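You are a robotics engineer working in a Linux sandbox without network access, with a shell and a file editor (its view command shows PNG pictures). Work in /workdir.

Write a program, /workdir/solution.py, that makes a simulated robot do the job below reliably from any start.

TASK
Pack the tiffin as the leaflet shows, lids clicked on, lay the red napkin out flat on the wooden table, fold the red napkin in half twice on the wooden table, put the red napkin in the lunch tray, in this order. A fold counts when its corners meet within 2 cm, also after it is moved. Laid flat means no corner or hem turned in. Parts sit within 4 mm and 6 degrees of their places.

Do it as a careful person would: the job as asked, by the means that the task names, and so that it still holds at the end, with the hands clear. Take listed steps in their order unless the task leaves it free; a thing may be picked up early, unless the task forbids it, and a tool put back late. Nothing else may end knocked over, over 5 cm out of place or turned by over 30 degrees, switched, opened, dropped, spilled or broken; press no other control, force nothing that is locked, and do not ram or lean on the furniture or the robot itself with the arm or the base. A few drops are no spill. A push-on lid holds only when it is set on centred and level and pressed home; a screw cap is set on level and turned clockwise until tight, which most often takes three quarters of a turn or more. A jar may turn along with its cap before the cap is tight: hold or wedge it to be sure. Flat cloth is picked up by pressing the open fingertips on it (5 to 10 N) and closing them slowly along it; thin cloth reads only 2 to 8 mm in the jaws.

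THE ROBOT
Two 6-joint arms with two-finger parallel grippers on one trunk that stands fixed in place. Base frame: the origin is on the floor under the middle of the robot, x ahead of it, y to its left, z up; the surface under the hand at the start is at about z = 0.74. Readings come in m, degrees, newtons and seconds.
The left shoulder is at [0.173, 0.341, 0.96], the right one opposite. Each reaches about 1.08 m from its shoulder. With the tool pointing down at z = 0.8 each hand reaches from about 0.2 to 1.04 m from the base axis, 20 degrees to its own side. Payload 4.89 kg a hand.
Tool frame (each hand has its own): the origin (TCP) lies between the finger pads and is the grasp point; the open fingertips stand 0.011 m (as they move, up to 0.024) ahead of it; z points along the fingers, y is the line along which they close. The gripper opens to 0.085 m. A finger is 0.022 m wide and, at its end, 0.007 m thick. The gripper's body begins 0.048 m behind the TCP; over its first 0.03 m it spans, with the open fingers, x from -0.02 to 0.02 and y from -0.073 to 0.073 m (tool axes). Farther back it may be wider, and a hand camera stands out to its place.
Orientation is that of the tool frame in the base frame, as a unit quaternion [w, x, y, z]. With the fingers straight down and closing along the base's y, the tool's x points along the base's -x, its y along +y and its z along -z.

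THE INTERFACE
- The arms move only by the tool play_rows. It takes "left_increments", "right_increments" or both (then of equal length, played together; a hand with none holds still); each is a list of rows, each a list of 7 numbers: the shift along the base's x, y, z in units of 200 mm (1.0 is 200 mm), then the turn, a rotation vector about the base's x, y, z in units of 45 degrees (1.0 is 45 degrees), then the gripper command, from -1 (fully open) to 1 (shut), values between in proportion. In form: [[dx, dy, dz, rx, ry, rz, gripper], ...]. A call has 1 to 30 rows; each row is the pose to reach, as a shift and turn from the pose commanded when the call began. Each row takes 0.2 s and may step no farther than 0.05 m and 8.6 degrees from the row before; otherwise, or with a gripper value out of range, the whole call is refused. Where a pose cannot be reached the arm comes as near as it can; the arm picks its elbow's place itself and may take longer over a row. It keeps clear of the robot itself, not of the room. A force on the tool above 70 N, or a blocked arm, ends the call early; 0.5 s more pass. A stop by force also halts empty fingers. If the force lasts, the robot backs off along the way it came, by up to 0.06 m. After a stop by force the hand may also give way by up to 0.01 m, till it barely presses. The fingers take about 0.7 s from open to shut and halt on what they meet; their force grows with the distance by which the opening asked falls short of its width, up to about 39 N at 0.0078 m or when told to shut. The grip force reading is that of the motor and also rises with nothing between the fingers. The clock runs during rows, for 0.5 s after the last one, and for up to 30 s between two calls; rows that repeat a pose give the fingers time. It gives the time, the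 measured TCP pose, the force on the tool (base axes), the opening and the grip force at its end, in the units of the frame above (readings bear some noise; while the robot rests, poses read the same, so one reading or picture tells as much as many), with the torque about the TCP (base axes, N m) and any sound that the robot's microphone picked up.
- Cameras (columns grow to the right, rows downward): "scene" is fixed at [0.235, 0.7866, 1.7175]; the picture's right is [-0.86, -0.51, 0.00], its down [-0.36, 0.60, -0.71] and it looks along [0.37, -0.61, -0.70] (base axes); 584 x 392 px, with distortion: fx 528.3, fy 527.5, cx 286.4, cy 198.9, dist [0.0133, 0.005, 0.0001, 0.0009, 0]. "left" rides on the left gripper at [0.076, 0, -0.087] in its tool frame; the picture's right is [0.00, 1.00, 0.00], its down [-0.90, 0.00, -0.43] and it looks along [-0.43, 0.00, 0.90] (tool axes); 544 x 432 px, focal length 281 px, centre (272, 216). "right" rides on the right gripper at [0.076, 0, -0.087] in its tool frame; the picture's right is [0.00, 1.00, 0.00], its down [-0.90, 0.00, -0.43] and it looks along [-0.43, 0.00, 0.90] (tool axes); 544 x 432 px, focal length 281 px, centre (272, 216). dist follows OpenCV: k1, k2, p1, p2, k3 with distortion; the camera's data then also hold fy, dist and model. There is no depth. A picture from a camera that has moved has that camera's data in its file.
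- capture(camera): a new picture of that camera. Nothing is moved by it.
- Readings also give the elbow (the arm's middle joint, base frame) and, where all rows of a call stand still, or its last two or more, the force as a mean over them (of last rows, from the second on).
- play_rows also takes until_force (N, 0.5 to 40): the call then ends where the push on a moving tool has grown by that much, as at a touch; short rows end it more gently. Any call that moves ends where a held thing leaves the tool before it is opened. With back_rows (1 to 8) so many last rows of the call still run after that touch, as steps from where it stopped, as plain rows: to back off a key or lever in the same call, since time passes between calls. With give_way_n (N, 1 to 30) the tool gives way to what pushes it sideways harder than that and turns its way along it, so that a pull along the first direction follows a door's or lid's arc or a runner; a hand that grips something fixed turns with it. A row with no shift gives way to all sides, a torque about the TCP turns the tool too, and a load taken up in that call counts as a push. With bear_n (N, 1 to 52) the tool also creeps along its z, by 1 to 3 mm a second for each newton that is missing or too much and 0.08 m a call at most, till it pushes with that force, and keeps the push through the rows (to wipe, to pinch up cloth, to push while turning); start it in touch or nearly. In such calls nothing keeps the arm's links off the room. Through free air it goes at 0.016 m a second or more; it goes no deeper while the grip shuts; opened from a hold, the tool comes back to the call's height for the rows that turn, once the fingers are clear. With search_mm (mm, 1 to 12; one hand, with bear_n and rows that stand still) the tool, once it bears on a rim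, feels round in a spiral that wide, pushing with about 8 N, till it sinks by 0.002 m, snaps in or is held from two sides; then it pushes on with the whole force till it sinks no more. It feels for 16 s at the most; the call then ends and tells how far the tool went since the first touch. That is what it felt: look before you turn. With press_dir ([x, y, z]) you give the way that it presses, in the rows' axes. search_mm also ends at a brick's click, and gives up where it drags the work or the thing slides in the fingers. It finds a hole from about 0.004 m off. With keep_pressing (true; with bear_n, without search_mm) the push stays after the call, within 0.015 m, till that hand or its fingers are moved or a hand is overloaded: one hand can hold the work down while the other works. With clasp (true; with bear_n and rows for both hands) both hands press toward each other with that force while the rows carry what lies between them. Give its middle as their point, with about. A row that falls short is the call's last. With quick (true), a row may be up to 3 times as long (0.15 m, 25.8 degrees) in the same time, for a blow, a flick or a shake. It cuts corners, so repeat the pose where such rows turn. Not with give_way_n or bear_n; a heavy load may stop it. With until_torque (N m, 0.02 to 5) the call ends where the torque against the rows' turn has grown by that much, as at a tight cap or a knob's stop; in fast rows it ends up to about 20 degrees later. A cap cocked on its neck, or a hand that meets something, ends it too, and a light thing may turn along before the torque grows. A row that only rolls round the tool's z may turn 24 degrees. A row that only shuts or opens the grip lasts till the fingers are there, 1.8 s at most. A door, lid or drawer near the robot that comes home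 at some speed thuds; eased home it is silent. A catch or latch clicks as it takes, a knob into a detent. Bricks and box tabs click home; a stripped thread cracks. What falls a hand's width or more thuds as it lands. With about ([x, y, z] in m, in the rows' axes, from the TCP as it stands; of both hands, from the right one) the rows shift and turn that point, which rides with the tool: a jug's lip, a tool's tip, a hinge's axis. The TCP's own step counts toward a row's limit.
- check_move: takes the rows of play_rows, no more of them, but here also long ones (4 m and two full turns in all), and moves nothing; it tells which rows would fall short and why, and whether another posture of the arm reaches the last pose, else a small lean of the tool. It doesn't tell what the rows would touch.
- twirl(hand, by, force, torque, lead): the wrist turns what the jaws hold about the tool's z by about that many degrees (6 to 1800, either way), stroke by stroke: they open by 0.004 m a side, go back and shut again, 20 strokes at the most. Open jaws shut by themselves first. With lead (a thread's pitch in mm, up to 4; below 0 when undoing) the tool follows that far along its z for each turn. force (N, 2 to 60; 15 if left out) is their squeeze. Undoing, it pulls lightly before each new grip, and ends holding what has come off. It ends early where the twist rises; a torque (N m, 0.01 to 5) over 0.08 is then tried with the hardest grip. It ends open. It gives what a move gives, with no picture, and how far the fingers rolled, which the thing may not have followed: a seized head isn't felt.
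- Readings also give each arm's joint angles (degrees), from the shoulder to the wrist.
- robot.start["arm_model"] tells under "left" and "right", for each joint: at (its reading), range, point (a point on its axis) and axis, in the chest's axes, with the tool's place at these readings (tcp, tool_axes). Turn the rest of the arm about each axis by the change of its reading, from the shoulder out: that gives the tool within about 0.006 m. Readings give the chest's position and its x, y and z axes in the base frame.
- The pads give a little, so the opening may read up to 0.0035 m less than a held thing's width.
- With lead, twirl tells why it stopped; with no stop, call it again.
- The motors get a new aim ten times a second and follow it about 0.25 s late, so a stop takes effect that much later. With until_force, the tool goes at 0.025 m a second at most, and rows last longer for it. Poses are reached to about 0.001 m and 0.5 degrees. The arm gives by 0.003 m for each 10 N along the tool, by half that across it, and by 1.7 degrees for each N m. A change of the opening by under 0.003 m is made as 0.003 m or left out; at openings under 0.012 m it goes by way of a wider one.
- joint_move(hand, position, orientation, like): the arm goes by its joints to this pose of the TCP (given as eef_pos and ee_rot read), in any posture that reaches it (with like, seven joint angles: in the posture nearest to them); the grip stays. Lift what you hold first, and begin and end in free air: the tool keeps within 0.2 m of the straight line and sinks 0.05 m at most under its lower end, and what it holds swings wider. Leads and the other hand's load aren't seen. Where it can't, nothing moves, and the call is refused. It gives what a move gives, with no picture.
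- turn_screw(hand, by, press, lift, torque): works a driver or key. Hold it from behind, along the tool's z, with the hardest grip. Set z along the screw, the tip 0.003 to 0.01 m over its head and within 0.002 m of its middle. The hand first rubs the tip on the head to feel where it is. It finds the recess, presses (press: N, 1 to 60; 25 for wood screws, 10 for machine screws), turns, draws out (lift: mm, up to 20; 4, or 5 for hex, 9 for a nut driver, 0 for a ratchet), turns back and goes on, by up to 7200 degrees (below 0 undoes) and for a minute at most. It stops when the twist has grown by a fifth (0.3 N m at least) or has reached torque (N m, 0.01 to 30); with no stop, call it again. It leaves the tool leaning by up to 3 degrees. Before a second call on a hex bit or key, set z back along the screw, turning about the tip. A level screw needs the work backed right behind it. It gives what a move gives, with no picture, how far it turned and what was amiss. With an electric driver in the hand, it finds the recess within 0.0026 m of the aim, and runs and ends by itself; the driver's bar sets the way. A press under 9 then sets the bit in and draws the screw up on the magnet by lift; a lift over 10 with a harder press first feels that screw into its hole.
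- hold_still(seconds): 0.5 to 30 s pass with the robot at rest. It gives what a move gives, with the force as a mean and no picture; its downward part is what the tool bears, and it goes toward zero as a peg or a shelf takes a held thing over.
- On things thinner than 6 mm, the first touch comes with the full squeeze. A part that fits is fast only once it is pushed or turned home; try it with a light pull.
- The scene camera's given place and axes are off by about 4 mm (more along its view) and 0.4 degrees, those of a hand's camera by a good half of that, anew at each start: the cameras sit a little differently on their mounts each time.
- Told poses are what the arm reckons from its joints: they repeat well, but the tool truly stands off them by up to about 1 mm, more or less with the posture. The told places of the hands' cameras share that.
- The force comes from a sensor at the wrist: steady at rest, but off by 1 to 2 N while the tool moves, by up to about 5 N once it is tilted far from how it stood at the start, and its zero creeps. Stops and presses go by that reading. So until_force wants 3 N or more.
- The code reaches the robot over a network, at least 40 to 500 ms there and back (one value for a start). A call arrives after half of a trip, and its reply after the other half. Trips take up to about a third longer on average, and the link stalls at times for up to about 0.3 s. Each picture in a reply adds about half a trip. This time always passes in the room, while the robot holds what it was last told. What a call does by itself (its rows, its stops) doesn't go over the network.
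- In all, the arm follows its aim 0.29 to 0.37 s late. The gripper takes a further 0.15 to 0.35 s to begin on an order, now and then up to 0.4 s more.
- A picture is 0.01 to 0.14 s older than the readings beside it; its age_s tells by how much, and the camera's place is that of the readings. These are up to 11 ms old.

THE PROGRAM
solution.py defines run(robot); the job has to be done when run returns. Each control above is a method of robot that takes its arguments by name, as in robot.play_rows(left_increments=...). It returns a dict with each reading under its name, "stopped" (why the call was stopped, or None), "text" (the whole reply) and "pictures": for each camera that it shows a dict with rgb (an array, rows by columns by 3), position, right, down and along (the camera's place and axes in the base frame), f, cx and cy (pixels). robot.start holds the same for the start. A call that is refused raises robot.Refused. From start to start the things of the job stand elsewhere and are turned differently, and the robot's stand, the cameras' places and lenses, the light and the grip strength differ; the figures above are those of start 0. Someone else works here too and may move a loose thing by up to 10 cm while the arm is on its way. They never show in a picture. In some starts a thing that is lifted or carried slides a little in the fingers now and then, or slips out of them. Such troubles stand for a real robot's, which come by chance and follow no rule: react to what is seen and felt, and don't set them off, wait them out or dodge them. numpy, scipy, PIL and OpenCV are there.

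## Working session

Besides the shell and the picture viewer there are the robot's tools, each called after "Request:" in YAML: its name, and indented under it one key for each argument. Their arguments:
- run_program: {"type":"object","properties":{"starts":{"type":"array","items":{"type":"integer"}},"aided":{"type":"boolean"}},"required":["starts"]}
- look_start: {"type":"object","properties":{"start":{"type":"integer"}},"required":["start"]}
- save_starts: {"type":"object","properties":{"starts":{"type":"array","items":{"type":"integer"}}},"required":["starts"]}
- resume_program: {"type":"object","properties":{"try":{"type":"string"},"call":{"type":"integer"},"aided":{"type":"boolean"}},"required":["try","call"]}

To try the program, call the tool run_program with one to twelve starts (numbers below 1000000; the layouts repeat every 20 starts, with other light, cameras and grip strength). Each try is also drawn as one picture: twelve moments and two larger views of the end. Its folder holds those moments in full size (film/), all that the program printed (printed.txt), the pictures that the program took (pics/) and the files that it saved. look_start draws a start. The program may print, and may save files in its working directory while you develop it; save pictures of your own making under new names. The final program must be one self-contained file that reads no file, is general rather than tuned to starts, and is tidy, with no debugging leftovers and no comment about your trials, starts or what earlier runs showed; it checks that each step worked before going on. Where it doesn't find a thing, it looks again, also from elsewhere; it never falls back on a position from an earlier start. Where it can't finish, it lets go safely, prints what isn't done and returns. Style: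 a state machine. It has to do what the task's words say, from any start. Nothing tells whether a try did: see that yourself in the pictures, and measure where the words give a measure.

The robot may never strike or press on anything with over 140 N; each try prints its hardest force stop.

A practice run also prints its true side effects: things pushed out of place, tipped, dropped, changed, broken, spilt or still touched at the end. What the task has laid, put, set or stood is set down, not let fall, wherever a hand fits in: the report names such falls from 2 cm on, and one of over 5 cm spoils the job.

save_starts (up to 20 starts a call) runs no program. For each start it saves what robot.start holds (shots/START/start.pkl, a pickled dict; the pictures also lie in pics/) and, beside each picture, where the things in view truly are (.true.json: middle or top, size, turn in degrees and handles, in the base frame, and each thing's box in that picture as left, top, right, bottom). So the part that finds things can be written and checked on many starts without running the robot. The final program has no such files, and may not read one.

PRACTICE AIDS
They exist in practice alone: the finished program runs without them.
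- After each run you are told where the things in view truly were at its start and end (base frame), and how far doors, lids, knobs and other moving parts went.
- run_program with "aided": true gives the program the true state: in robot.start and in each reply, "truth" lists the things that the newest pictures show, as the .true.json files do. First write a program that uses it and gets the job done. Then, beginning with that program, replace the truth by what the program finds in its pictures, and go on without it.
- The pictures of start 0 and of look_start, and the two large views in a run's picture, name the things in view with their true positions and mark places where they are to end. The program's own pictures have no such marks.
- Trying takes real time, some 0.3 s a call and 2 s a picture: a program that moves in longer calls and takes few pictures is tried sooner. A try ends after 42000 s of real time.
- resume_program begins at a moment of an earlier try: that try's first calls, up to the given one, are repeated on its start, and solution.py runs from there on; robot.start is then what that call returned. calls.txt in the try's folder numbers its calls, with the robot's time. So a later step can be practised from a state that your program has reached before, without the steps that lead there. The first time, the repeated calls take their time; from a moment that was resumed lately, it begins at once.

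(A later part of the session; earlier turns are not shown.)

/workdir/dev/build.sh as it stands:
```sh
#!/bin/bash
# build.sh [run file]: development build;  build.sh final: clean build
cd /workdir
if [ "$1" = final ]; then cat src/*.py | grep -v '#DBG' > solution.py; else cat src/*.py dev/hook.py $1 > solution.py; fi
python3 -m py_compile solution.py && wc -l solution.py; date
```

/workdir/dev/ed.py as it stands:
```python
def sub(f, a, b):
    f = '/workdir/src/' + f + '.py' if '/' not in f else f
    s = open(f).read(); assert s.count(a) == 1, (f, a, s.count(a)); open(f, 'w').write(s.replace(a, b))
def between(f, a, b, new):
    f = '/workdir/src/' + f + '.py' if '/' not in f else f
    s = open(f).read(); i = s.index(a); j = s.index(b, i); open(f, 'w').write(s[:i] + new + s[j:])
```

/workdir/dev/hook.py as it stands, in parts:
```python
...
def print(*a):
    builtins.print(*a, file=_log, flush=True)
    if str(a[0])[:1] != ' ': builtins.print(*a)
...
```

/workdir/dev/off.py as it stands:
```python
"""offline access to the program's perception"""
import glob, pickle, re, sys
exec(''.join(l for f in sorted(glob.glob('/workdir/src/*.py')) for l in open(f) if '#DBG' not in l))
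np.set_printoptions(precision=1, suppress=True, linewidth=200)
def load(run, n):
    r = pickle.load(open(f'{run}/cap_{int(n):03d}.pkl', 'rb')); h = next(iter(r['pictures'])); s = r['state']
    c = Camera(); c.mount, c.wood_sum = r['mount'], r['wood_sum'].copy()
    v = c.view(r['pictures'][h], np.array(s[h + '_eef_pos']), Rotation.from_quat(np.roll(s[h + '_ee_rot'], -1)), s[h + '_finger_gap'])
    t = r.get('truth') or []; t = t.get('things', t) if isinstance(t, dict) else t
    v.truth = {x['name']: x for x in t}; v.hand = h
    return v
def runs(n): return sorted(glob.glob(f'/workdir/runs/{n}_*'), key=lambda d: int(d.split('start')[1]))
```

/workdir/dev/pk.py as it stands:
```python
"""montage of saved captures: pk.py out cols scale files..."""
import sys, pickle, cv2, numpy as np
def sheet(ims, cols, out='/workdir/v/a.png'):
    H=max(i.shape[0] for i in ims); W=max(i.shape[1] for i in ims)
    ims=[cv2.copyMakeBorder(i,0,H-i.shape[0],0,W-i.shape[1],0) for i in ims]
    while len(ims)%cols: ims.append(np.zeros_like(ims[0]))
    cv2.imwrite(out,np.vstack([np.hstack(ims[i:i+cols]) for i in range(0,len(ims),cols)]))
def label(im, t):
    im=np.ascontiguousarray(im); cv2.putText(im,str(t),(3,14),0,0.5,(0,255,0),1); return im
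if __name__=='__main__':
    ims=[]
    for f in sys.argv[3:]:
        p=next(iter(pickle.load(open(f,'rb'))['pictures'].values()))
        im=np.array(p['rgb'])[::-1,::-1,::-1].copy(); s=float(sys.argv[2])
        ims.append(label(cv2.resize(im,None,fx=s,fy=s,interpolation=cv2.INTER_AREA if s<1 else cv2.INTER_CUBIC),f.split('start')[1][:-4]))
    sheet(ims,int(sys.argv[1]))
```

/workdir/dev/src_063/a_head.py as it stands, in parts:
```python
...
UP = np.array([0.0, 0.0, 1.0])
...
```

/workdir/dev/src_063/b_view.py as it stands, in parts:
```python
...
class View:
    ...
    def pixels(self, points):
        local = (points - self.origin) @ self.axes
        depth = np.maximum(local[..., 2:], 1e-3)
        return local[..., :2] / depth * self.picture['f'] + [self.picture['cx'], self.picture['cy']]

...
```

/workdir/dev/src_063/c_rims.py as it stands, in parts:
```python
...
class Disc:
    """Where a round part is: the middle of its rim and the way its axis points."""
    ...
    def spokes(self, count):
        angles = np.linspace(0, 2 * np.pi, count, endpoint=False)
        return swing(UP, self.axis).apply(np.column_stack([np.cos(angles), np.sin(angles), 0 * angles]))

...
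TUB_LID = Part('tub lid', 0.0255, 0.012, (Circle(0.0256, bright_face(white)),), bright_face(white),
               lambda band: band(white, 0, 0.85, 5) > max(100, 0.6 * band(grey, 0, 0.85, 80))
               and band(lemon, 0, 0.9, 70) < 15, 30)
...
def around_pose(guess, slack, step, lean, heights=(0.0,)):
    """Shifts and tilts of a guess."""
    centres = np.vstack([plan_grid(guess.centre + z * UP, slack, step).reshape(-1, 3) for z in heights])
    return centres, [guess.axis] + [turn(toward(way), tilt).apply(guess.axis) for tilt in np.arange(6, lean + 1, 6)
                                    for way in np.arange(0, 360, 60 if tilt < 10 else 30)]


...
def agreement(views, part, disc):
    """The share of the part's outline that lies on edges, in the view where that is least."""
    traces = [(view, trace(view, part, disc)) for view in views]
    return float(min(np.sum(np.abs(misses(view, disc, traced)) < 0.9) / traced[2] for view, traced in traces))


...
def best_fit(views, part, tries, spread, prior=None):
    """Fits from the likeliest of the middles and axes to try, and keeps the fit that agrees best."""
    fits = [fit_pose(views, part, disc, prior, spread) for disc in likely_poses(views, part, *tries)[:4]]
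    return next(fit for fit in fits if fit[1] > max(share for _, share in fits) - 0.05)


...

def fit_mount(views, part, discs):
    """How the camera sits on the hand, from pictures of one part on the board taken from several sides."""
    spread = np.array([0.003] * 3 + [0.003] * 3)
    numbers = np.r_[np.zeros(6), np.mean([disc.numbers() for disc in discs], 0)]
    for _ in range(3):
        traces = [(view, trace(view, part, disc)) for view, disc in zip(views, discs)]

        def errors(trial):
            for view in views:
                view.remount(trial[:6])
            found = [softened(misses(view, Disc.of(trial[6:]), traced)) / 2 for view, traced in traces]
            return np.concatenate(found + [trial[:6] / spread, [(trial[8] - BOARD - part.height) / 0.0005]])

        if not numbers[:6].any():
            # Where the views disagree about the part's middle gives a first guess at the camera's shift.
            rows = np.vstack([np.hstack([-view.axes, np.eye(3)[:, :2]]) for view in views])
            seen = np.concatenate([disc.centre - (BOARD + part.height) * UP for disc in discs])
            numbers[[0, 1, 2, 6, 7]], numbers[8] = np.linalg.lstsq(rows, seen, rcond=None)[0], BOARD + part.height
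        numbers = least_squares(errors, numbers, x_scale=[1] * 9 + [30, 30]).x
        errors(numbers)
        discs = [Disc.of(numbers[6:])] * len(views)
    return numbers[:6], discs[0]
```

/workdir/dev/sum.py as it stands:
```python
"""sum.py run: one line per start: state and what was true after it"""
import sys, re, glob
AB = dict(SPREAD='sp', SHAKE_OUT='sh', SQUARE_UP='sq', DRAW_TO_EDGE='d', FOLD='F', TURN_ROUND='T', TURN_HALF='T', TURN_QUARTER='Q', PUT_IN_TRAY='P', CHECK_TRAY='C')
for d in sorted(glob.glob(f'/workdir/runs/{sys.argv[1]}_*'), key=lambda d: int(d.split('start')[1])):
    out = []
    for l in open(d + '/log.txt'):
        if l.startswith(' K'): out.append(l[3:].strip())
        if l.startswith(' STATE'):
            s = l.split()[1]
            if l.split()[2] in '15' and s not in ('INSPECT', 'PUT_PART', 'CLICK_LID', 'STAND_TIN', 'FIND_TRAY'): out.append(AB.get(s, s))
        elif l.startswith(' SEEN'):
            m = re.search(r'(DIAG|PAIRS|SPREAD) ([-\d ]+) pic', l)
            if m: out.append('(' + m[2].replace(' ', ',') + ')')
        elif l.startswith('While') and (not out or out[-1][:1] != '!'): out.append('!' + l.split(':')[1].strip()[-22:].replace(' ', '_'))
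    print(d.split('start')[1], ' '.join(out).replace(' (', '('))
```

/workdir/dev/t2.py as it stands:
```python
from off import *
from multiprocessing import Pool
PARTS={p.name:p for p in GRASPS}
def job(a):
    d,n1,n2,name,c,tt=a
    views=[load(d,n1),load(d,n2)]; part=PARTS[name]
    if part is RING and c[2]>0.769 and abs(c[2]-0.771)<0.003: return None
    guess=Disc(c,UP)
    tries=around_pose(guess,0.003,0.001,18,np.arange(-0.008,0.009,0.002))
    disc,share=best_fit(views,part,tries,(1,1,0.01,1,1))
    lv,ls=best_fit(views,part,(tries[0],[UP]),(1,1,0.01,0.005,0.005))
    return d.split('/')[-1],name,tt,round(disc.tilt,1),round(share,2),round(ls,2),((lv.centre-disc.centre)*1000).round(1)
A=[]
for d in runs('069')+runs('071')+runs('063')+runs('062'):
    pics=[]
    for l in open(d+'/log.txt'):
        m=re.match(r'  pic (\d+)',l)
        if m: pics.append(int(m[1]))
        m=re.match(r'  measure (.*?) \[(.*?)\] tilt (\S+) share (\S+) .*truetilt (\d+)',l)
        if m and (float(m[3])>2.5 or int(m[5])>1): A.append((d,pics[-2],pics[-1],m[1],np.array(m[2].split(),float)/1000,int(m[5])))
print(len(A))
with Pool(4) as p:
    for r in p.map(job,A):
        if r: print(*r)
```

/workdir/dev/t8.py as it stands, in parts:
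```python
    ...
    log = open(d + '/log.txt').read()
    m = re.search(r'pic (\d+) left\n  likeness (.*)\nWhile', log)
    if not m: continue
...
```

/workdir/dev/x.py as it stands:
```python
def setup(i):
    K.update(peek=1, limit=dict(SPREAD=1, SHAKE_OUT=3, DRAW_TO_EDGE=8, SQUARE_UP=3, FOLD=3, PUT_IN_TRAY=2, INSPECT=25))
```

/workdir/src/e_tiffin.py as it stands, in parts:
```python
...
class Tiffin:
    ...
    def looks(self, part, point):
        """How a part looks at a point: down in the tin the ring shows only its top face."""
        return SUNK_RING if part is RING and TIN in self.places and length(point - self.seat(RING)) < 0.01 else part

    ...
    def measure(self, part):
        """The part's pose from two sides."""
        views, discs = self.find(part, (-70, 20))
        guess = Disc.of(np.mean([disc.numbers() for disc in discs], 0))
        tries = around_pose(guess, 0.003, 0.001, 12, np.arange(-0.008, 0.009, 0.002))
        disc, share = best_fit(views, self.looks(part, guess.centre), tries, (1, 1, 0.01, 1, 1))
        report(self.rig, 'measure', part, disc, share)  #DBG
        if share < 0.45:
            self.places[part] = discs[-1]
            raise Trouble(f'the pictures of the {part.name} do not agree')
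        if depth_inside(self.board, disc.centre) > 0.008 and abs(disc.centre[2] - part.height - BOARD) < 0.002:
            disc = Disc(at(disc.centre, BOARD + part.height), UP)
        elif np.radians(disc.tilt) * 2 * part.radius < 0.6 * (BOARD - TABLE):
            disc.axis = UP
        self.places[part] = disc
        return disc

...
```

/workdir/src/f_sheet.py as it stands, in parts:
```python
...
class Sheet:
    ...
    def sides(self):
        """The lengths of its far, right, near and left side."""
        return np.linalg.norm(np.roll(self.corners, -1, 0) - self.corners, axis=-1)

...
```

```bash
cd /workdir/dev && python3 - <<'EOF'
from ed import *
sub('e_tiffin', """        tries = around_pose(guess, 0.003, 0.001, 12, np.arange(-0.008, 0.009, 0.002))
        disc, share = best_fit(views, self.looks(part, guess.centre), tries, (1, 1, 0.01, 1, 1))
""", """        centres, axes = around_pose(guess, 0.003, 0.001, 12, np.arange(-0.008, 0.009, 0.002))
        tilted = best_fit(views, self.looks(part, guess.centre), (centres, axes), (1, 1, 0.01, 1, 1))
        level = best_fit(views, self.looks(part, guess.centre), (centres, [UP]), (1, 1, 0.01, 0.005, 0.005))
        disc, share = tilted if tilted[1] > level[1] + 0.06 else level
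""")
sub('e_tiffin', '''"""The part's pose from two sides."""''', '''"""The part's pose from two sides. It counts as level unless a tilt fits the pictures clearly better."""''')
EOF
cd /workdir; dev/build.sh dev/x.py
```

```text
1773 solution.py
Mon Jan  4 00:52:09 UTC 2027
```

Request:
run_program:
  starts: [17,18,1,4,5,9,42,43,46,47,48,51]
  aided: true

```text
start 17: the program ran to its end; ended at 677 s after 379 calls; force stops 0; side effects: none; picture: runs/072_start17/film.png
truly, at the start (base frame, m): bottom tiffin tin middle [0.676, 0.269, 0.771], turned -90.0 degrees; mini mayo tub middle [0.56, 0.361, 0.762], turned -123.0 degrees; cooling ring middle [0.681, 0.401, 0.758], turned -90.0 degrees; cutlet tin middle [0.814, 0.269, 0.773], turned -90.0 degrees; white tub lid middle [0.566, 0.259, 0.755], turned -45.0 degrees; tiffin lid middle [0.814, 0.399, 0.765], turned -90.0 degrees; red napkin middle [0.734, 0.007, 0.754], its own corners [[0.901, 0.091, 0.741], [0.894, -0.089, 0.744], [0.569, -0.078, 0.741], [0.573, 0.087, 0.742]], 40% lying open; wooden table top [0.892, 0.005, 0.74], turned -90.0 degrees; lunch tray middle [0.691, -0.323, 0.749], turned -90.0 degrees; tiffin board middle [0.706, 0.333, 0.744], turned -90.0 degrees
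truly, at the end (base frame, m): bottom tiffin tin middle [0.677, 0.269, 0.771], turned -90.0 degrees; cutlet tin middle [0.676, 0.269, 0.812], turned -90.0 degrees; tiffin lid middle [0.676, 0.269, 0.847], turned -90.0 degrees; red napkin middle [0.687, -0.326, 0.746], its own corners [[0.606, -0.411, 0.748], [0.599, -0.414, 0.745], [0.6, -0.409, 0.746], [0.602, -0.405, 0.748]], 27% lying open; wooden table top [0.892, 0.005, 0.74], turned -90.0 degrees; lunch tray top [0.691, -0.323, 0.744], turned -90.0 degrees; lunch tray middle [0.691, -0.323, 0.749], turned -90.0 degrees; tiffin board middle [0.706, 0.333, 0.744], turned -90.0 degrees
While drawing the napkin to the edge: the napkin is no longer where it was

start 18: the program ran to its end; ended at 704 s after 397 calls; force stops 0; side effects: none; picture: runs/072_start18/film.png
truly, at the start (base frame, m): bottom tiffin tin middle [0.625, 0.214, 0.771], turned -91.0 degrees; mini mayo tub middle [0.501, 0.302, 0.762], turned 57.0 degrees; cooling ring middle [0.632, 0.346, 0.758], turned -91.0 degrees; cutlet tin middle [0.763, 0.212, 0.773], turned -91.0 degrees; white tub lid middle [0.488, 0.162, 0.752], turned -99.0 degrees; tiffin lid middle [0.765, 0.342, 0.765], turned -91.0 degrees; red napkin middle [0.684, -0.043, 0.754], its own corners [[0.851, 0.041, 0.741], [0.844, -0.139, 0.744], [0.519, -0.128, 0.741], [0.523, 0.037, 0.742]], 40% lying open; wooden table top [0.842, -0.045, 0.74], turned -90.0 degrees; lunch tray top [0.641, -0.373, 0.744], turned -90.0 degrees; tiffin board middle [0.656, 0.277, 0.744], turned -91.0 degrees; lunch tray middle [0.641, -0.373, 0.749], turned -90.0 degrees
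truly, at the end (base frame, m): bottom tiffin tin middle [0.625, 0.213, 0.771], turned -91.0 degrees; cutlet tin middle [0.625, 0.212, 0.812], turned -91.0 degrees; tiffin lid middle [0.625, 0.212, 0.847], turned -91.0 degrees; red napkin middle [0.647, -0.373, 0.747], its own corners [[0.563, -0.461, 0.746], [0.563, -0.461, 0.745], [0.56, -0.457, 0.745], [0.559, -0.451, 0.747]], 26% lying open; wooden table top [0.842, -0.045, 0.74], turned -90.0 degrees; lunch tray top [0.641, -0.373, 0.744], turned -90.0 degrees; lunch tray middle [0.641, -0.373, 0.749], turned -90.0 degrees; tiffin board middle [0.656, 0.277, 0.744], turned -91.0 degrees
While putting a part in the tiffin: the tub lid is not between the fingers
While drawing the napkin to the edge: the napkin is no longer where it was

start 1: the program ran to its end; ended at 709 s after 377 calls; force stops 0; side effects: none; picture: runs/072_start1/film.png
truly, at the start (base frame, m): bottom tiffin tin middle [0.576, 0.119, 0.771], turned -90.0 degrees; mini mayo tub middle [0.446, 0.218, 0.762], turned -34.0 degrees; cooling ring middle [0.581, 0.251, 0.758], turned -90.0 degrees; cutlet tin middle [0.714, 0.119, 0.773], turned -90.0 degrees; white tub lid middle [0.471, 0.113, 0.755], turned 20.0 degrees; tiffin lid middle [0.714, 0.249, 0.765], turned -90.0 degrees; red napkin middle [0.634, -0.143, 0.754], its own corners [[0.801, -0.059, 0.741], [0.794, -0.238, 0.744], [0.469, -0.228, 0.741], [0.473, -0.063, 0.742]], 40% lying open; wooden table top [0.793, -0.145, 0.74], turned -90.0 degrees; lunch tray top [0.591, -0.473, 0.744], turned -90.0 degrees; tiffin board middle [0.606, 0.183, 0.744], turned -90.0 degrees; lunch tray middle [0.591, -0.473, 0.749], turned -90.0 degrees; tiffin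 leaflet middle [0.981, -0.025, 0.873], turned -90.0 degrees
truly, at the end (base frame, m): bottom tiffin tin middle [0.577, 0.119, 0.771], turned -90.0 degrees; cutlet tin middle [0.576, 0.119, 0.812], turned -90.0 degrees; tiffin lid middle [0.576, 0.119, 0.847], turned -90.0 degrees; red napkin middle [0.59, -0.474, 0.746], its own corners [[0.507, -0.561, 0.748], [0.507, -0.562, 0.745], [0.506, -0.561, 0.746], [0.505, -0.559, 0.748]], 26% lying open; wooden table top [0.793, -0.145, 0.74], turned -90.0 degrees; lunch tray top [0.591, -0.473, 0.744], turned -90.0 degrees; lunch tray middle [0.591, -0.473, 0.749], turned -90.0 degrees; tiffin board middle [0.606, 0.183, 0.744], turned -90.0 degrees

start 4: the program ran to its end; ended at 674 s after 395 calls; force stops 0; side effects: none; picture: runs/072_start4/film.png
truly, at the start (base frame, m): bottom tiffin tin middle [0.724, 0.168, 0.771], turned -91.0 degrees; mini mayo tub middle [0.609, 0.326, 0.762], turned 130.0 degrees; cooling ring middle [0.732, 0.3, 0.758], turned -91.0 degrees; cutlet tin middle [0.862, 0.166, 0.773], turned -91.0 degrees; white tub lid middle [0.597, 0.097, 0.751], turned -172.0 degrees; tiffin lid middle [0.864, 0.296, 0.765], turned -91.0 degrees; red napkin middle [0.784, -0.093, 0.754], its own corners [[0.951, -0.009, 0.741], [0.944, -0.189, 0.744], [0.619, -0.178, 0.741], [0.623, -0.013, 0.742]], 40% lying open; wooden table top [0.942, -0.095, 0.74], turned -90.0 degrees; lunch tray top [0.741, -0.423, 0.744], turned -90.0 degrees; tiffin board middle [0.755, 0.232, 0.744], turned -91.0 degrees
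truly, at the end (base frame, m): bottom tiffin tin middle [0.725, 0.168, 0.771], turned -91.0 degrees; cutlet tin middle [0.724, 0.168, 0.812], turned -91.0 degrees; tiffin lid middle [0.724, 0.168, 0.847], turned -91.0 degrees; red napkin middle [0.743, -0.423, 0.747], its own corners [[0.656, -0.509, 0.748], [0.662, -0.514, 0.745], [0.661, -0.508, 0.745], [0.655, -0.507, 0.748]], 26% lying open; wooden table top [0.942, -0.095, 0.74], turned -90.0 degrees; lunch tray top [0.741, -0.423, 0.744], turned -90.0 degrees; lunch tray middle [0.741, -0.423, 0.749], turned -90.0 degrees; tiffin board middle [0.755, 0.232, 0.744], turned -91.0 degrees

start 5: the program ran to its end; ended at 684 s after 403 calls; force stops 0; side effects: none; picture: runs/072_start5/film.png
truly, at the start (base frame, m): bottom tiffin tin middle [0.726, 0.277, 0.771], turned -90.0 degrees; mini mayo tub middle [0.581, 0.424, 0.759], turned 161.0 degrees; cooling ring middle [0.731, 0.409, 0.758], turned -90.0 degrees; cutlet tin middle [0.864, 0.277, 0.773], turned -90.0 degrees; white tub lid middle [0.592, 0.307, 0.755], turned -14.0 degrees; tiffin lid middle [0.864, 0.407, 0.765], turned -90.0 degrees; red napkin middle [0.784, 0.007, 0.754], its own corners [[0.951, 0.091, 0.741], [0.944, -0.089, 0.744], [0.619, -0.078, 0.741], [0.623, 0.087, 0.742]], 40% lying open; wooden table top [0.942, 0.005, 0.74], turned -90.0 degrees; lunch tray top [0.741, -0.323, 0.744], turned -90.0 degrees; lunch tray middle [0.741, -0.323, 0.749], turned -90.0 degrees; tiffin board middle [0.756, 0.341, 0.744], turned -90.0 degrees
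truly, at the end (base frame, m): bottom tiffin tin middle [0.726, 0.277, 0.771], turned -90.0 degrees; cutlet tin middle [0.727, 0.277, 0.812], turned -90.0 degrees; tiffin lid middle [0.727, 0.277, 0.847], turned -90.0 degrees; red napkin middle [0.742, -0.325, 0.746], its own corners [[0.662, -0.412, 0.748], [0.655, -0.413, 0.745], [0.656, -0.41, 0.746], [0.658, -0.41, 0.748]], 26% lying open; wooden table top [0.942, 0.005, 0.74], turned -90.0 degrees; lunch tray top [0.741, -0.323, 0.744], turned -90.0 degrees; lunch tray middle [0.741, -0.323, 0.749], turned -90.0 degrees; tiffin board middle [0.756, 0.341, 0.744], turned -90.0 degrees

start 9: the program ran to its end; ended at 613 s after 399 calls; force stops 0; side effects: none; picture: runs/072_start9/film.png
truly, at the start (base frame, m): bottom tiffin tin middle [0.526, 0.319, 0.771], turned -90.0 degrees; mini mayo tub middle [0.425, 0.401, 0.762], turned -75.0 degrees; cooling ring middle [0.531, 0.451, 0.758], turned -90.0 degrees; cutlet tin middle [0.664, 0.319, 0.773], turned -90.0 degrees; white tub lid middle [0.389, 0.257, 0.751], turned -57.0 degrees; tiffin lid middle [0.664, 0.449, 0.765], turned -90.0 degrees; red napkin middle [0.584, 0.057, 0.754], its own corners [[0.751, 0.141, 0.741], [0.744, -0.039, 0.744], [0.419, -0.028, 0.741], [0.423, 0.137, 0.742]], 40% lying open; wooden table top [0.742, 0.055, 0.74], turned -90.0 degrees; lunch tray top [0.541, -0.273, 0.744], turned -90.0 degrees; tiffin board middle [0.556, 0.383, 0.744], turned -90.0 degrees; lunch tray middle [0.541, -0.273, 0.749], turned -90.0 degrees; tiffin leaflet middle [0.931, 0.175, 0.873], turned -90.0 degrees
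truly, at the end (base frame, m): bottom tiffin tin middle [0.527, 0.319, 0.771], turned -90.0 degrees; cutlet tin middle [0.526, 0.318, 0.812], turned -89.0 degrees; tiffin lid middle [0.526, 0.318, 0.847], turned -90.0 degrees; red napkin middle [0.543, -0.276, 0.746], its own corners [[0.46, -0.362, 0.749], [0.458, -0.365, 0.745], [0.457, -0.36, 0.746], [0.458, -0.36, 0.748]], 27% lying open; wooden table top [0.742, 0.055, 0.74], turned -90.0 degrees; lunch tray top [0.541, -0.273, 0.744], turned -90.0 degrees; lunch tray middle [0.541, -0.273, 0.749], turned -90.0 degrees; tiffin board middle [0.556, 0.383, 0.744], turned -90.0 degrees

start 42: the program ran to its end; ended at 637 s after 371 calls; force stops 0; side effects: none; picture: runs/072_start42/film.png
truly, at the start (base frame, m): bottom tiffin tin middle [0.626, 0.169, 0.771], turned -90.0 degrees; mini mayo tub middle [0.539, 0.349, 0.762], turned -172.0 degrees; cooling ring middle [0.631, 0.301, 0.758], turned -90.0 degrees; cutlet tin middle [0.764, 0.169, 0.773], turned -90.0 degrees; white tub lid middle [0.492, 0.264, 0.755], turned -20.0 degrees; tiffin lid middle [0.764, 0.299, 0.765], turned -90.0 degrees; red napkin middle [0.684, -0.093, 0.754], its own corners [[0.851, -0.009, 0.741], [0.844, -0.189, 0.744], [0.519, -0.178, 0.741], [0.523, -0.013, 0.742]], 40% lying open; wooden table top [0.842, -0.095, 0.74], turned -90.0 degrees; lunch tray top [0.641, -0.423, 0.744], turned -90.0 degrees; tiffin board middle [0.656, 0.233, 0.744], turned -90.0 degrees; lunch tray middle [0.641, -0.423, 0.749], turned -90.0 degrees
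truly, at the end (base frame, m): bottom tiffin tin middle [0.627, 0.169, 0.771], turned -90.0 degrees; cutlet tin middle [0.626, 0.168, 0.812], turned -89.0 degrees; tiffin lid middle [0.626, 0.168, 0.847], turned -92.0 degrees; red napkin middle [0.636, -0.427, 0.746], its own corners [[0.556, -0.515, 0.748], [0.547, -0.514, 0.745], [0.548, -0.507, 0.746], [0.553, -0.513, 0.748]], 26% lying open; wooden table top [0.842, -0.095, 0.74], turned -90.0 degrees; lunch tray top [0.641, -0.423, 0.744], turned -90.0 degrees; lunch tray middle [0.641, -0.423, 0.749], turned -90.0 degrees; tiffin board middle [0.656, 0.233, 0.744], turned -90.0 degrees

start 43: the program ran to its end; ended at 608 s after 389 calls; force stops 0; side effects: none; picture: runs/072_start43/film.png
truly, at the start (base frame, m): bottom tiffin tin middle [0.576, 0.169, 0.771], turned -90.0 degrees; mini mayo tub middle [0.46, 0.103, 0.76], turned 32.0 degrees; cooling ring middle [0.581, 0.301, 0.758], turned -90.0 degrees; cutlet tin middle [0.714, 0.169, 0.773], turned -90.0 degrees; white tub lid middle [0.443, 0.223, 0.755], turned 40.0 degrees; tiffin lid middle [0.714, 0.299, 0.765], turned -90.0 degrees; red napkin middle [0.634, -0.093, 0.754], its own corners [[0.801, -0.009, 0.741], [0.794, -0.188, 0.744], [0.469, -0.178, 0.741], [0.473, -0.013, 0.742]], 40% lying open; wooden table top [0.793, -0.095, 0.74], turned -90.0 degrees; lunch tray top [0.591, -0.423, 0.744], turned -90.0 degrees; tiffin board middle [0.606, 0.233, 0.744], turned -90.0 degrees; lunch tray middle [0.591, -0.423, 0.749], turned -90.0 degrees
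truly, at the end (base frame, m): bottom tiffin tin middle [0.576, 0.169, 0.771], turned -90.0 degrees; cutlet tin middle [0.575, 0.169, 0.812], turned -90.0 degrees; tiffin lid middle [0.575, 0.169, 0.847], turned -90.0 degrees; red napkin middle [0.587, -0.425, 0.746], its own corners [[0.505, -0.511, 0.748], [0.499, -0.516, 0.745], [0.501, -0.511, 0.746], [0.502, -0.504, 0.748]], 27% lying open; wooden table top [0.793, -0.095, 0.74], turned -90.0 degrees; lunch tray top [0.591, -0.423, 0.744], turned -90.0 degrees; lunch tray middle [0.591, -0.423, 0.749], turned -90.0 degrees; tiffin board middle [0.606, 0.233, 0.744], turned -90.0 degrees

start 46: the program ran to its end; ended at 733 s after 449 calls; force stops 0; side effects: none; picture: runs/072_start46/film.png
truly, at the start (base frame, m): bottom tiffin tin middle [0.626, 0.219, 0.771], turned -90.0 degrees; mini mayo tub middle [0.507, 0.302, 0.762], turned -4.0 degrees; cooling ring middle [0.631, 0.351, 0.758], turned -90.0 degrees; cutlet tin middle [0.764, 0.219, 0.773], turned -90.0 degrees; white tub lid middle [0.507, 0.149, 0.752], turned -59.0 degrees; tiffin lid middle [0.764, 0.349, 0.765], turned -90.0 degrees; red napkin middle [0.684, -0.043, 0.754], its own corners [[0.851, 0.041, 0.741], [0.844, -0.138, 0.744], [0.519, -0.128, 0.741], [0.523, 0.037, 0.742]], 40% lying open; wooden table top [0.843, -0.045, 0.74], turned -90.0 degrees; lunch tray top [0.641, -0.373, 0.744], turned -90.0 degrees; lunch tray middle [0.641, -0.373, 0.749], turned -90.0 degrees; tiffin board middle [0.656, 0.283, 0.744], turned -90.0 degrees
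truly, at the end (base frame, m): bottom tiffin tin middle [0.627, 0.219, 0.771], turned -90.0 degrees; cutlet tin middle [0.626, 0.22, 0.812], turned -90.0 degrees; tiffin lid middle [0.626, 0.22, 0.847], turned -90.0 degrees; red napkin middle [0.638, -0.376, 0.746], its own corners [[0.556, -0.461, 0.749], [0.551, -0.464, 0.745], [0.552, -0.462, 0.746], [0.553, -0.459, 0.748]], 26% lying open; wooden table top [0.843, -0.045, 0.74], turned -90.0 degrees; lunch tray top [0.641, -0.373, 0.744], turned -90.0 degrees; lunch tray middle [0.641, -0.373, 0.749], turned -90.0 degrees; tiffin board middle [0.656, 0.283, 0.744], turned -90.0 degrees

start 47: the program ran to its end; ended at 743 s after 399 calls; force stops 0; side effects: none; picture: runs/072_start47/film.png
truly, at the start (base frame, m): bottom tiffin tin middle [0.623, 0.177, 0.771], turned -90.0 degrees; mini mayo tub middle [0.519, 0.22, 0.762], turned -166.0 degrees; cooling ring middle [0.628, 0.309, 0.758], turned -90.0 degrees; cutlet tin middle [0.761, 0.177, 0.773], turned -90.0 degrees; white tub lid middle [0.524, 0.099, 0.751], turned 71.0 degrees; tiffin lid middle [0.761, 0.307, 0.765], turned -90.0 degrees; red napkin middle [0.684, -0.093, 0.754], its own corners [[0.851, -0.009, 0.741], [0.844, -0.189, 0.744], [0.519, -0.178, 0.741], [0.523, -0.013, 0.742]], 40% lying open; wooden table top [0.842, -0.095, 0.74], turned -90.0 degrees; lunch tray top [0.619, -0.427, 0.744], turned -92.0 degrees; tiffin board middle [0.653, 0.241, 0.744], turned -90.0 degrees; lunch tray middle [0.619, -0.427, 0.749], turned -92.0 degrees
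truly, at the end (base frame, m): bottom tiffin tin middle [0.624, 0.176, 0.771], turned -90.0 degrees; cutlet tin middle [0.624, 0.177, 0.812], turned -90.0 degrees; tiffin lid middle [0.624, 0.177, 0.847], turned -90.0 degrees; red napkin middle [0.619, -0.427, 0.747], its own corners [[0.531, -0.512, 0.748], [0.534, -0.515, 0.745], [0.531, -0.508, 0.745], [0.53, -0.505, 0.748]], 27% lying open; wooden table top [0.842, -0.095, 0.74], turned -90.0 degrees; lunch tray top [0.619, -0.427, 0.744], turned -92.0 degrees; lunch tray middle [0.619, -0.427, 0.749], turned -92.0 degrees; tiffin board middle [0.653, 0.241, 0.744], turned -90.0 degrees
While putting a part in the tiffin: the tub lid is not between the fingers
While drawing the napkin to the edge: the napkin is no longer where it was

start 48: the program ran to its end; ended at 648 s after 407 calls; force stops 0; side effects: none; picture: runs/072_start48/film.png
truly, at the start (base frame, m): bottom tiffin tin middle [0.626, 0.169, 0.771], turned -90.0 degrees; mini mayo tub middle [0.48, 0.306, 0.759], turned 49.0 degrees; cooling ring middle [0.631, 0.301, 0.758], turned -90.0 degrees; cutlet tin middle [0.764, 0.169, 0.773], turned -90.0 degrees; white tub lid middle [0.511, 0.09, 0.751], turned 173.0 degrees; tiffin lid middle [0.764, 0.299, 0.765], turned -90.0 degrees; red napkin middle [0.684, -0.093, 0.754], its own corners [[0.851, -0.009, 0.741], [0.844, -0.188, 0.744], [0.519, -0.178, 0.741], [0.523, -0.013, 0.742]], 40% lying open; wooden table top [0.843, -0.095, 0.74], turned -90.0 degrees; lunch tray top [0.641, -0.423, 0.744], turned -90.0 degrees; tiffin board middle [0.656, 0.233, 0.744], turned -90.0 degrees; lunch tray middle [0.641, -0.423, 0.749], turned -90.0 degrees
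truly, at the end (base frame, m): bottom tiffin tin middle [0.627, 0.169, 0.771], turned -90.0 degrees; cutlet tin middle [0.627, 0.168, 0.812], turned -90.0 degrees; tiffin lid middle [0.627, 0.168, 0.847], turned -90.0 degrees; red napkin middle [0.638, -0.427, 0.747], its own corners [[0.553, -0.509, 0.749], [0.556, -0.514, 0.745], [0.555, -0.513, 0.745], [0.551, -0.512, 0.748]], 26% lying open; wooden table top [0.843, -0.095, 0.74], turned -90.0 degrees; lunch tray top [0.641, -0.423, 0.744], turned -90.0 degrees; lunch tray middle [0.641, -0.423, 0.749], turned -90.0 degrees; tiffin board middle [0.656, 0.233, 0.744], turned -90.0 degrees

start 51: the program ran to its end; ended at 635 s after 396 calls; force stops 0; side effects: none; picture: runs/072_start51/film.png
truly, at the start (base frame, m): bottom tiffin tin middle [0.577, 0.217, 0.771], turned -87.0 degrees; mini mayo tub middle [0.472, 0.372, 0.762], turned -89.0 degrees; cooling ring middle [0.575, 0.349, 0.758], turned -87.0 degrees; cutlet tin middle [0.715, 0.224, 0.773], turned -87.0 degrees; white tub lid middle [0.438, 0.252, 0.754], turned 176.0 degrees; tiffin lid middle [0.708, 0.354, 0.765], turned -87.0 degrees; red napkin middle [0.634, -0.043, 0.754], its own corners [[0.801, 0.041, 0.741], [0.794, -0.138, 0.744], [0.469, -0.128, 0.741], [0.473, 0.037, 0.742]], 40% lying open; wooden table top [0.793, -0.045, 0.74], turned -90.0 degrees; lunch tray top [0.591, -0.373, 0.744], turned -90.0 degrees; tiffin board middle [0.604, 0.282, 0.744], turned -87.0 degrees; lunch tray middle [0.591, -0.373, 0.749], turned -90.0 degrees
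truly, at the end (base frame, m): bottom tiffin tin middle [0.578, 0.216, 0.771], turned -97.0 degrees; cutlet tin middle [0.577, 0.215, 0.812], turned -88.0 degrees; tiffin lid middle [0.577, 0.215, 0.847], turned -87.0 degrees; red napkin middle [0.593, -0.377, 0.746], its own corners [[0.511, -0.463, 0.749], [0.509, -0.467, 0.745], [0.508, -0.464, 0.746], [0.508, -0.461, 0.749]], 26% lying open; wooden table top [0.793, -0.045, 0.74], turned -90.0 degrees; lunch tray top [0.591, -0.373, 0.744], turned -90.0 degrees; lunch tray middle [0.591, -0.373, 0.749], turned -90.0 degrees; tiffin board middle [0.604, 0.282, 0.744], turned -87.0 degrees
SEARCHED tub lid [-1.4 -0.9  0.5]
SEARCHED cutlet tin [-1.4 -0.9 -0.4]
```

```bash
cd /workdir && python3 dev/sum.py 072 && cp -r src dev/src_072; for s in 18 47; do grep -B7 -m1 "While" runs/072_start$s/log.txt | cut -c1-200; done; grep -h likeness runs/072_start{17,18,47}/log.txt | tr -d '\n' | sed 's/likeness//g'
```

```text
1 (7) sp(9) sh(13) sq(4) d(4) F(4,3) T(2,3) d(3,2) F(7) Q(7) d(8) P C(5)
4 (6) sp(8) sh(12) sq(-0) d(1) F(3,10) T(3,8) d(3,8) F(11) Q(11) d(11) P C(10)
5 (6) sp(12) sh(12) sq(1) d(1) F(1,5) T(1,4) d(1,4) d(1,4) F(5) Q(5) d(6) P C(8)
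9 (6) sp(8) sh(13) sq(1) d(1) F(4,8) T(4,7) d(4,8) F(6) Q(5) d(6) P C(6)
17 (6) sp(10) sh(12) sq(1) d(1) F(5,9) T(6,8) d(5,8) F(10) Q(10) d !no_longer_where_it_was(10) d(12) P C(10)
18 !ot_between_the_fingers(6) sp(10) sh(13) d(11) F(11,6) T(14,6) d(10,6) F(12) Q(11) d !no_longer_where_it_was(11) d(11) P C(11)
42 (6) sp(11) sh(13) sq(-1) d(-0) F(3,11) T(3,10) d(4,9) F(9) Q(9) d(12) P C(11)
43 (7) sp(10) sh(12) sq(2) d(3) F(6,6) T(8,5) d(7,5) F(14) Q(14) d(14) P C(13)
46 (7) sp(12) sh(-11) sh(-9) sh(16) sq(-0) d(1) F(3,3) T(2,3) d(2,3) F(6) Q(6) d(7) P C(7)
47 !ot_between_the_fingers(6) sp(16) sh(16) sq(6) d(6) F(7,10) T(6,9) d(8,9) F(12) Q(12) d !no_longer_where_it_was(12) d(13) P C(11)
48 (7) sp(9) sh(13) sq(-2) d(-2) F(9,3) T(9,1) d(8,2) F(11) Q(10) d(11) P C(7)
51 (7) sp(4) sh(14) sq(2) d(2) F(2,5) T(2,2) d(1,2) F(9) Q(8) d(9) P C(7)
  measure tub lid [625.  211.3 782.2] tilt 16.3 share 0.62 ERR [ 0.5 -0.8 -2.8] truetilt 0
  pic 26 left
  follow [ 0.4 -0.   0. ] bottom tin [624.6 212.6 794. ] tilt 0.2 share 0.78 ERR [-0.5 -1.5  0. ] truetilt 0
      t=136.6 l p=[0.6144, 0.2127, 0.8387] e=[-0.4 -0.2 -0.2] F=[0.3, 0.4, 0.5] g=0.0595/0.0    
      t=139.5 l p=[0.6274, 0.2122, 0.7953] e=[ 0.   0.5 -0.4] F=[0.5, 0.2, 0.3] g=0.0595/0.2 {'until_force': 4.0}   
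  pic 27 left
  follow [-3.  -0.7 -0.2] tub lid [622.  210.6 782. ] tilt 16.1 share 0.41 ERR [-2.5 -1.5 -3. ] truetilt 0
While putting a part in the tiffin: the tub lid is not between the fingers
  pic 17 left
  measure tub lid [523.6  98.3 756.6] tilt 9.5 share 0.92 ERR [-0.2  0.1  0.5] truetilt 11
      t=85.3 l p=[0.5222, 0.0889, 0.8383] e=[ 0.1 -0.   0.2] F=[0.0, 0.1, 0.3] g=0.0668/0.1    
      t=86.5 l p=[0.5221, 0.0889, 0.8131] e=[-0. -0.  0.] F=[-0.3, 0.0, 0.1] g=0.0668/0.2    
      t=89.5 l p=[0.5232, 0.0965, 0.769] e=[-0.1  0.2  0.3] F=[0.7, -0.4, 0.2] g=0.0668/0.0 {'until_force': 4.0}   
  pic 18 left
  follow [-2.5  3.2  0.1] tub lid [521.1 101.5 756.7] tilt 9.5 share 0.06 ERR [-66.8  60.3   4.6] truetilt 0
While putting a part in the tiffin: the tub lid is not between the fingers
   0.96 [-1.2  0. ]   0.95 [0. 0.]   0.95 [1.2 0. ]   0.97 [0.  1.2]   0.96 [1.2 1.2]   0.94 [0.  1.2]   0.91 [0. 0.]   0.96 [0. 0.]   0.94 [0.  4.8]   0.55 [-1.2  2.4]   0.96 [0.  1.2]   0.96 [-1.2  0. ]   0.96 [-1.2  0. ]   0.97 [-1.2  0. ]   0.98 [-1.2  0. ]   0.9 [-1.2  0. ]   0.91 [0. 0.]   0.96 [0. 0.]   0.92 [ 0.  -2.4]   0.36 [-1.2  7.2]   0.92 [0. 0.]   0.96 [-1.2 -1.2]   0.94 [-1.2 -1.2]   0.94 [1.2 0. ]   0.97 [0. 0.]   0.94 [1.2 0. ]   0.93 [0.  1.2]   0.92 [0. 0.]   0.91 [0. 0.]   0.95 [2.4 1.2]   0.48 [-1.2  6. ]   0.92 [0.  1.2]
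```

View /workdir/runs/072_start51/film.png

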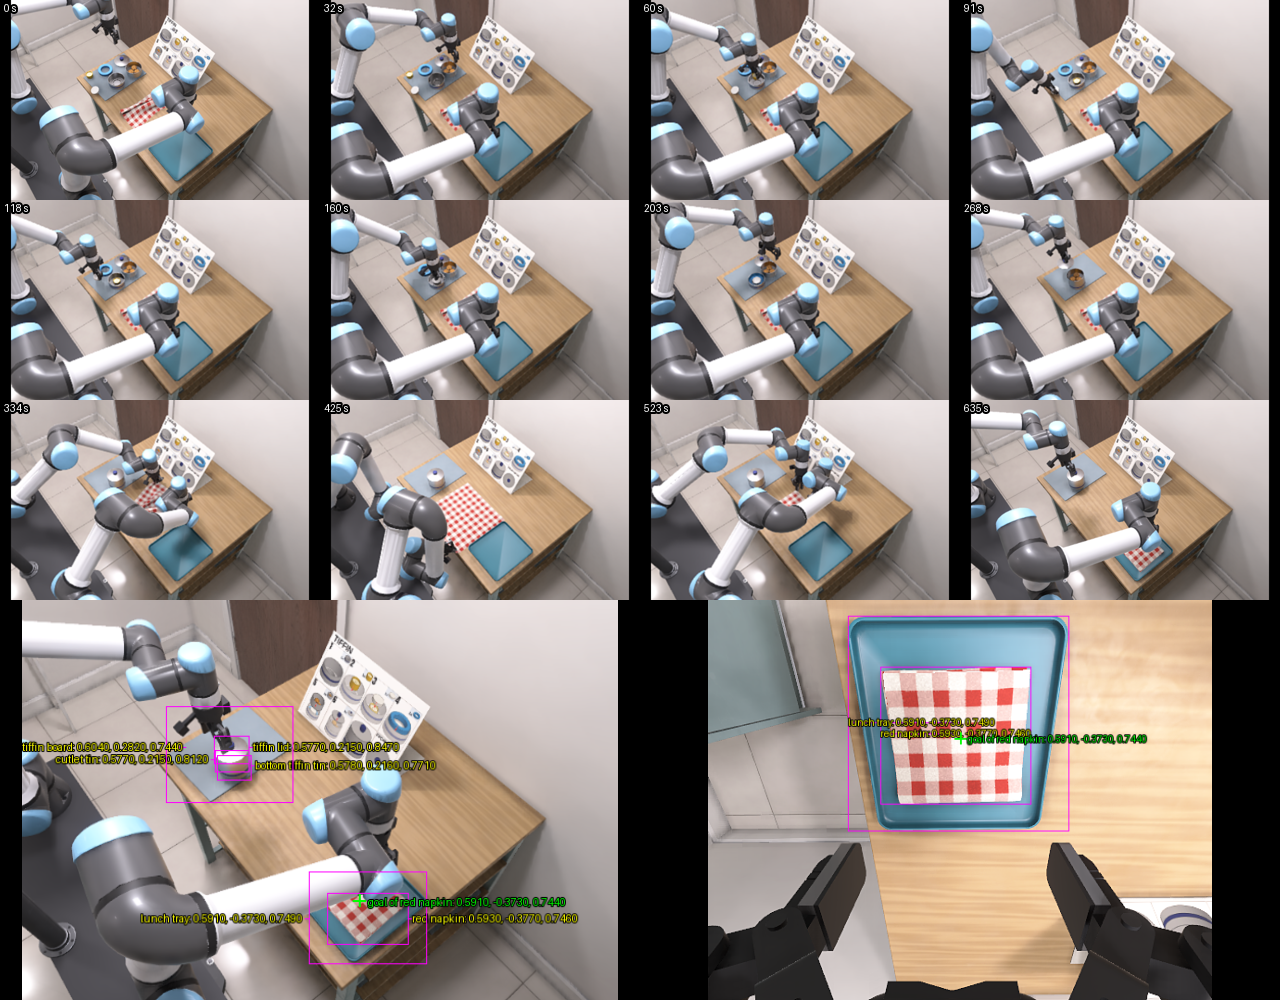

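```bash
cd /workdir/dev && cat > t1.py <<'EOF'
from off import *
from pk import sheet, label
ims=[]
views=[load('/workdir/runs/072_start18',n) for n in (24,25)]
c=np.array([.6243,.2113,.785]); part=TUB_LID
tries=around_pose(Disc(c,UP),0.003,0.001,12,np.arange(-0.008,0.009,0.002))
a=best_fit(views,part,tries,(1,1,0.01,1,1)); b=best_fit(views,part,(tries[0],[UP]),(1,1,0.01,.005,.005))
print(a[0].centre*1000,a[0].tilt,a[1],b[0].centre*1000,b[1])
for v in views:
    p=v.pixels(c).astype(int)
    im=np.array(v.picture['rgb'])[p[1]-90:p[1]+90,p[0]-90:p[0]+90,::-1]
    im=cv2.resize(im,None,fx=3,fy=3,interpolation=cv2.INTER_CUBIC)
    for d,col in ((a[0],(0,0,255)),(b[0],(0,160,0))):
        for q in (v.pixels(d.centre+0.0256*d.spokes(24))-p+90.5)*3: cv2.circle(im,tuple(map(int,q)),1,col,-1)
        print(agreement([v],part,d))
    ims.append(im)
sheet(ims,2)
EOF
python3 t1.py; grep -E "measure tub lid|mount" ../runs/072_start18/log.txt
```

```text
[625.  211.3 782.1] 16.435404966105008 0.6166666666666667 [625.2 210.9 786. ] 0.5333333333333333
0.6166666666666667
0.5333333333333333
0.6166666666666667
0.8333333333333334
  mount [-0.6  0.6  6.6 -0.9 -0.1 -0. ] cutlet tin [762.1 210.6 798.2] tilt 0.2 share 0.68 ERR [-1.  -1.3  0.2] truetilt 0
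  measure tub lid [485.7 160.6 756.7] tilt 11.4 share 0.87 ERR [-1.4 -1.  -0.4] truetilt 11
  measure tub lid [538.9 283.4 760.6] tilt 0.6 share 0.90 ERR [-1.  -0.6  0.4] truetilt 0
  measure tub lid [625.  211.3 782.2] tilt 16.3 share 0.62 ERR [ 0.5 -0.8 -2.8] truetilt 0
  measure tub lid [625.2 210.8 785.2] tilt 0.0 share 0.60 ERR [-0.8 -1.2 -0. ] truetilt 0
```

View /workdir/v/a.png

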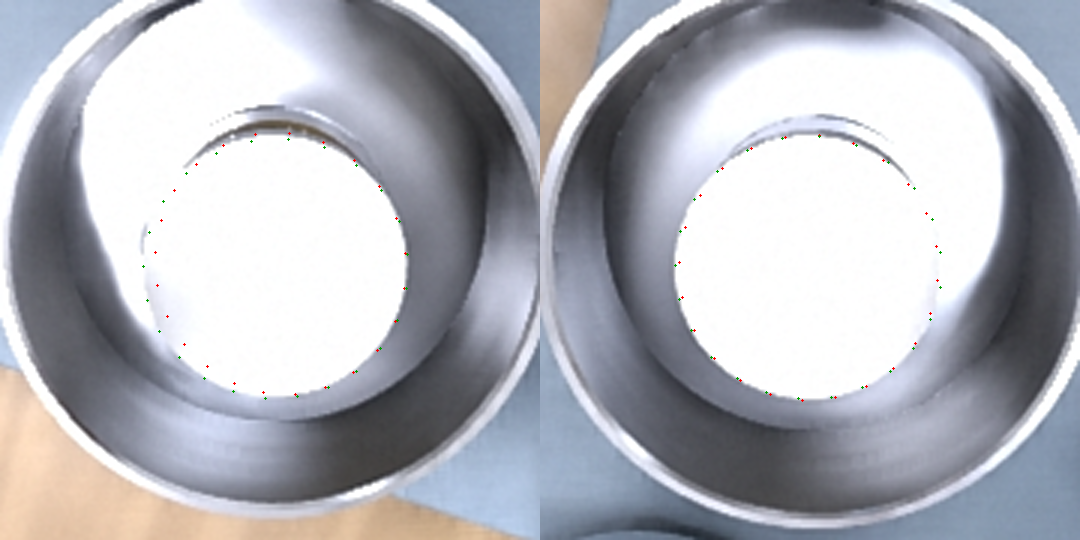

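```bash
cd /workdir/dev && python3 - <<'EOF'
from ed import *
sub('e_tiffin', """        centres, axes = around_pose(guess, 0.003, 0.001, 12, np.arange(-0.008, 0.009, 0.002))
        tilted = best_fit(views, self.looks(part, guess.centre), (centres, axes), (1, 1, 0.01, 1, 1))
        level = best_fit(views, self.looks(part, guess.centre), (centres, [UP]), (1, 1, 0.01, 0.005, 0.005))
        disc, share = tilted if tilted[1] > level[1] + 0.06 else level
""", """        disc, share = close_fit(views, self.looks(part, guess.centre), guess)
""")
sub('e_tiffin', '''"""The part's pose from two sides. It counts as level unless a tilt fits the pictures clearly better."""''', '''"""The part's pose from two sides."""''')
sub('c_rims', "def fit_mount(", '''def close_fit(views, part, guess):
    """The part's pose near a guess, and how well it fits. It is level unless a tilt fits the views clearly better."""
    centres, axes = around_pose(guess, 0.003, 0.001, 12, np.arange(-0.008, 0.009, 0.002))
    tilted = best_fit(views, part, (centres, axes), (1, 1, 0.01, 1, 1))
    level = best_fit(views, part, (centres, [UP]), (1, 1, 0.01, 0.005, 0.005))
    gain = np.mean([agreement([view], part, tilted[0]) - agreement([view], part, level[0]) for view in views])
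    return tilted if gain > 0.06 else level


def fit_mount(''')
EOF
sed -i 's/return d.split(.*/return d.split("\/")[-1],name,tt,round(disc.tilt,1),round(np.mean([agreement([v],part,disc)-agreement([v],part,lv) for v in views]),2)/; s/runs(.062.)/runs("072")/' t2.py; OMP_NUM_THREADS=1 python3 t2.py | awk '{print $(NF-3),$(NF-2),$(NF-1),$NF}' 2>/dev/null | sort -k4 -n | tr '\n' ';'; OMP_NUM_THREADS=1 python3 t2.py | tail -n +2| awk '{print $(NF-3),$(NF-2),$(NF-1),$NF}' | sort -k4 -g | tr '\n' ';'
```

```text
lid 0 10.8 -0.03;tub 0 3.8 -0.03;lid 0 1.9 -0.02;tub 0 2.7 -0.02;lid 0 1.0 -0.01;tin 0 1.0 -0.01;tub 0 3.1 -0.01;tub 0 4.1 -0.01;tub 0 4.1 -0.01;tub 0 2.5 0.0;tub 0 2.7 0.0;tub 0 3.1 0.0;tub 0 4.2 -0.0;lid 0 2.6 0.01;lid 0 3.6 0.01;tin 0 1.0 0.01;tub 0 2.6 0.01;tub 0 2.6 0.02;tub 180 2.9 0.02;lid 0 1.0 0.03;lid 0 1.4 0.03;tub 0 3.8 0.03;tub 0 3.8 0.03;lid 0 2.7 0.05;lid 0 2.9 0.05;lid 0 3.0 0.08;tin 6 5.2 0.18;tin 6 5.8 0.18;tin 6 6.3 0.2;lid 18 18.2 0.26;tub 18 17.6 0.3;lid 10 10.6 0.32;lid 10 9.9 0.34;tub 18 17.5 0.34;lid 11 12.3 0.35;tub 17 17.3 0.35;tub 17 18.0 0.35;tub 19 18.0 0.35;tub 19 18.3 0.35;lid 11 11.4 0.36;lid 10 10.5 0.37;lid 10 9.6 0.37;lid 11 11.3 0.38;tub 19 18.2 0.38;lid 10 9.7 0.4;tub 18 17.8 0.4;lid 10 10.6 0.41;lid 10 9.3 0.42;lid 11 11.3 0.42;tub 19 18.5 0.42;tub 19 19.1 0.42;lid 18 18.3 0.45;tub 19 19.2 0.45;lid 11 9.6 0.47;lid 12 11.0 0.47;lid 10 9.1 0.48;lid 11 9.6 0.48;tub 16 15.6 0.51;tub 21 19.8 0.62;Exception ignored on flushing sys.stdout:
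BrokenPipeError: [Errno 32] Broken pipe
```

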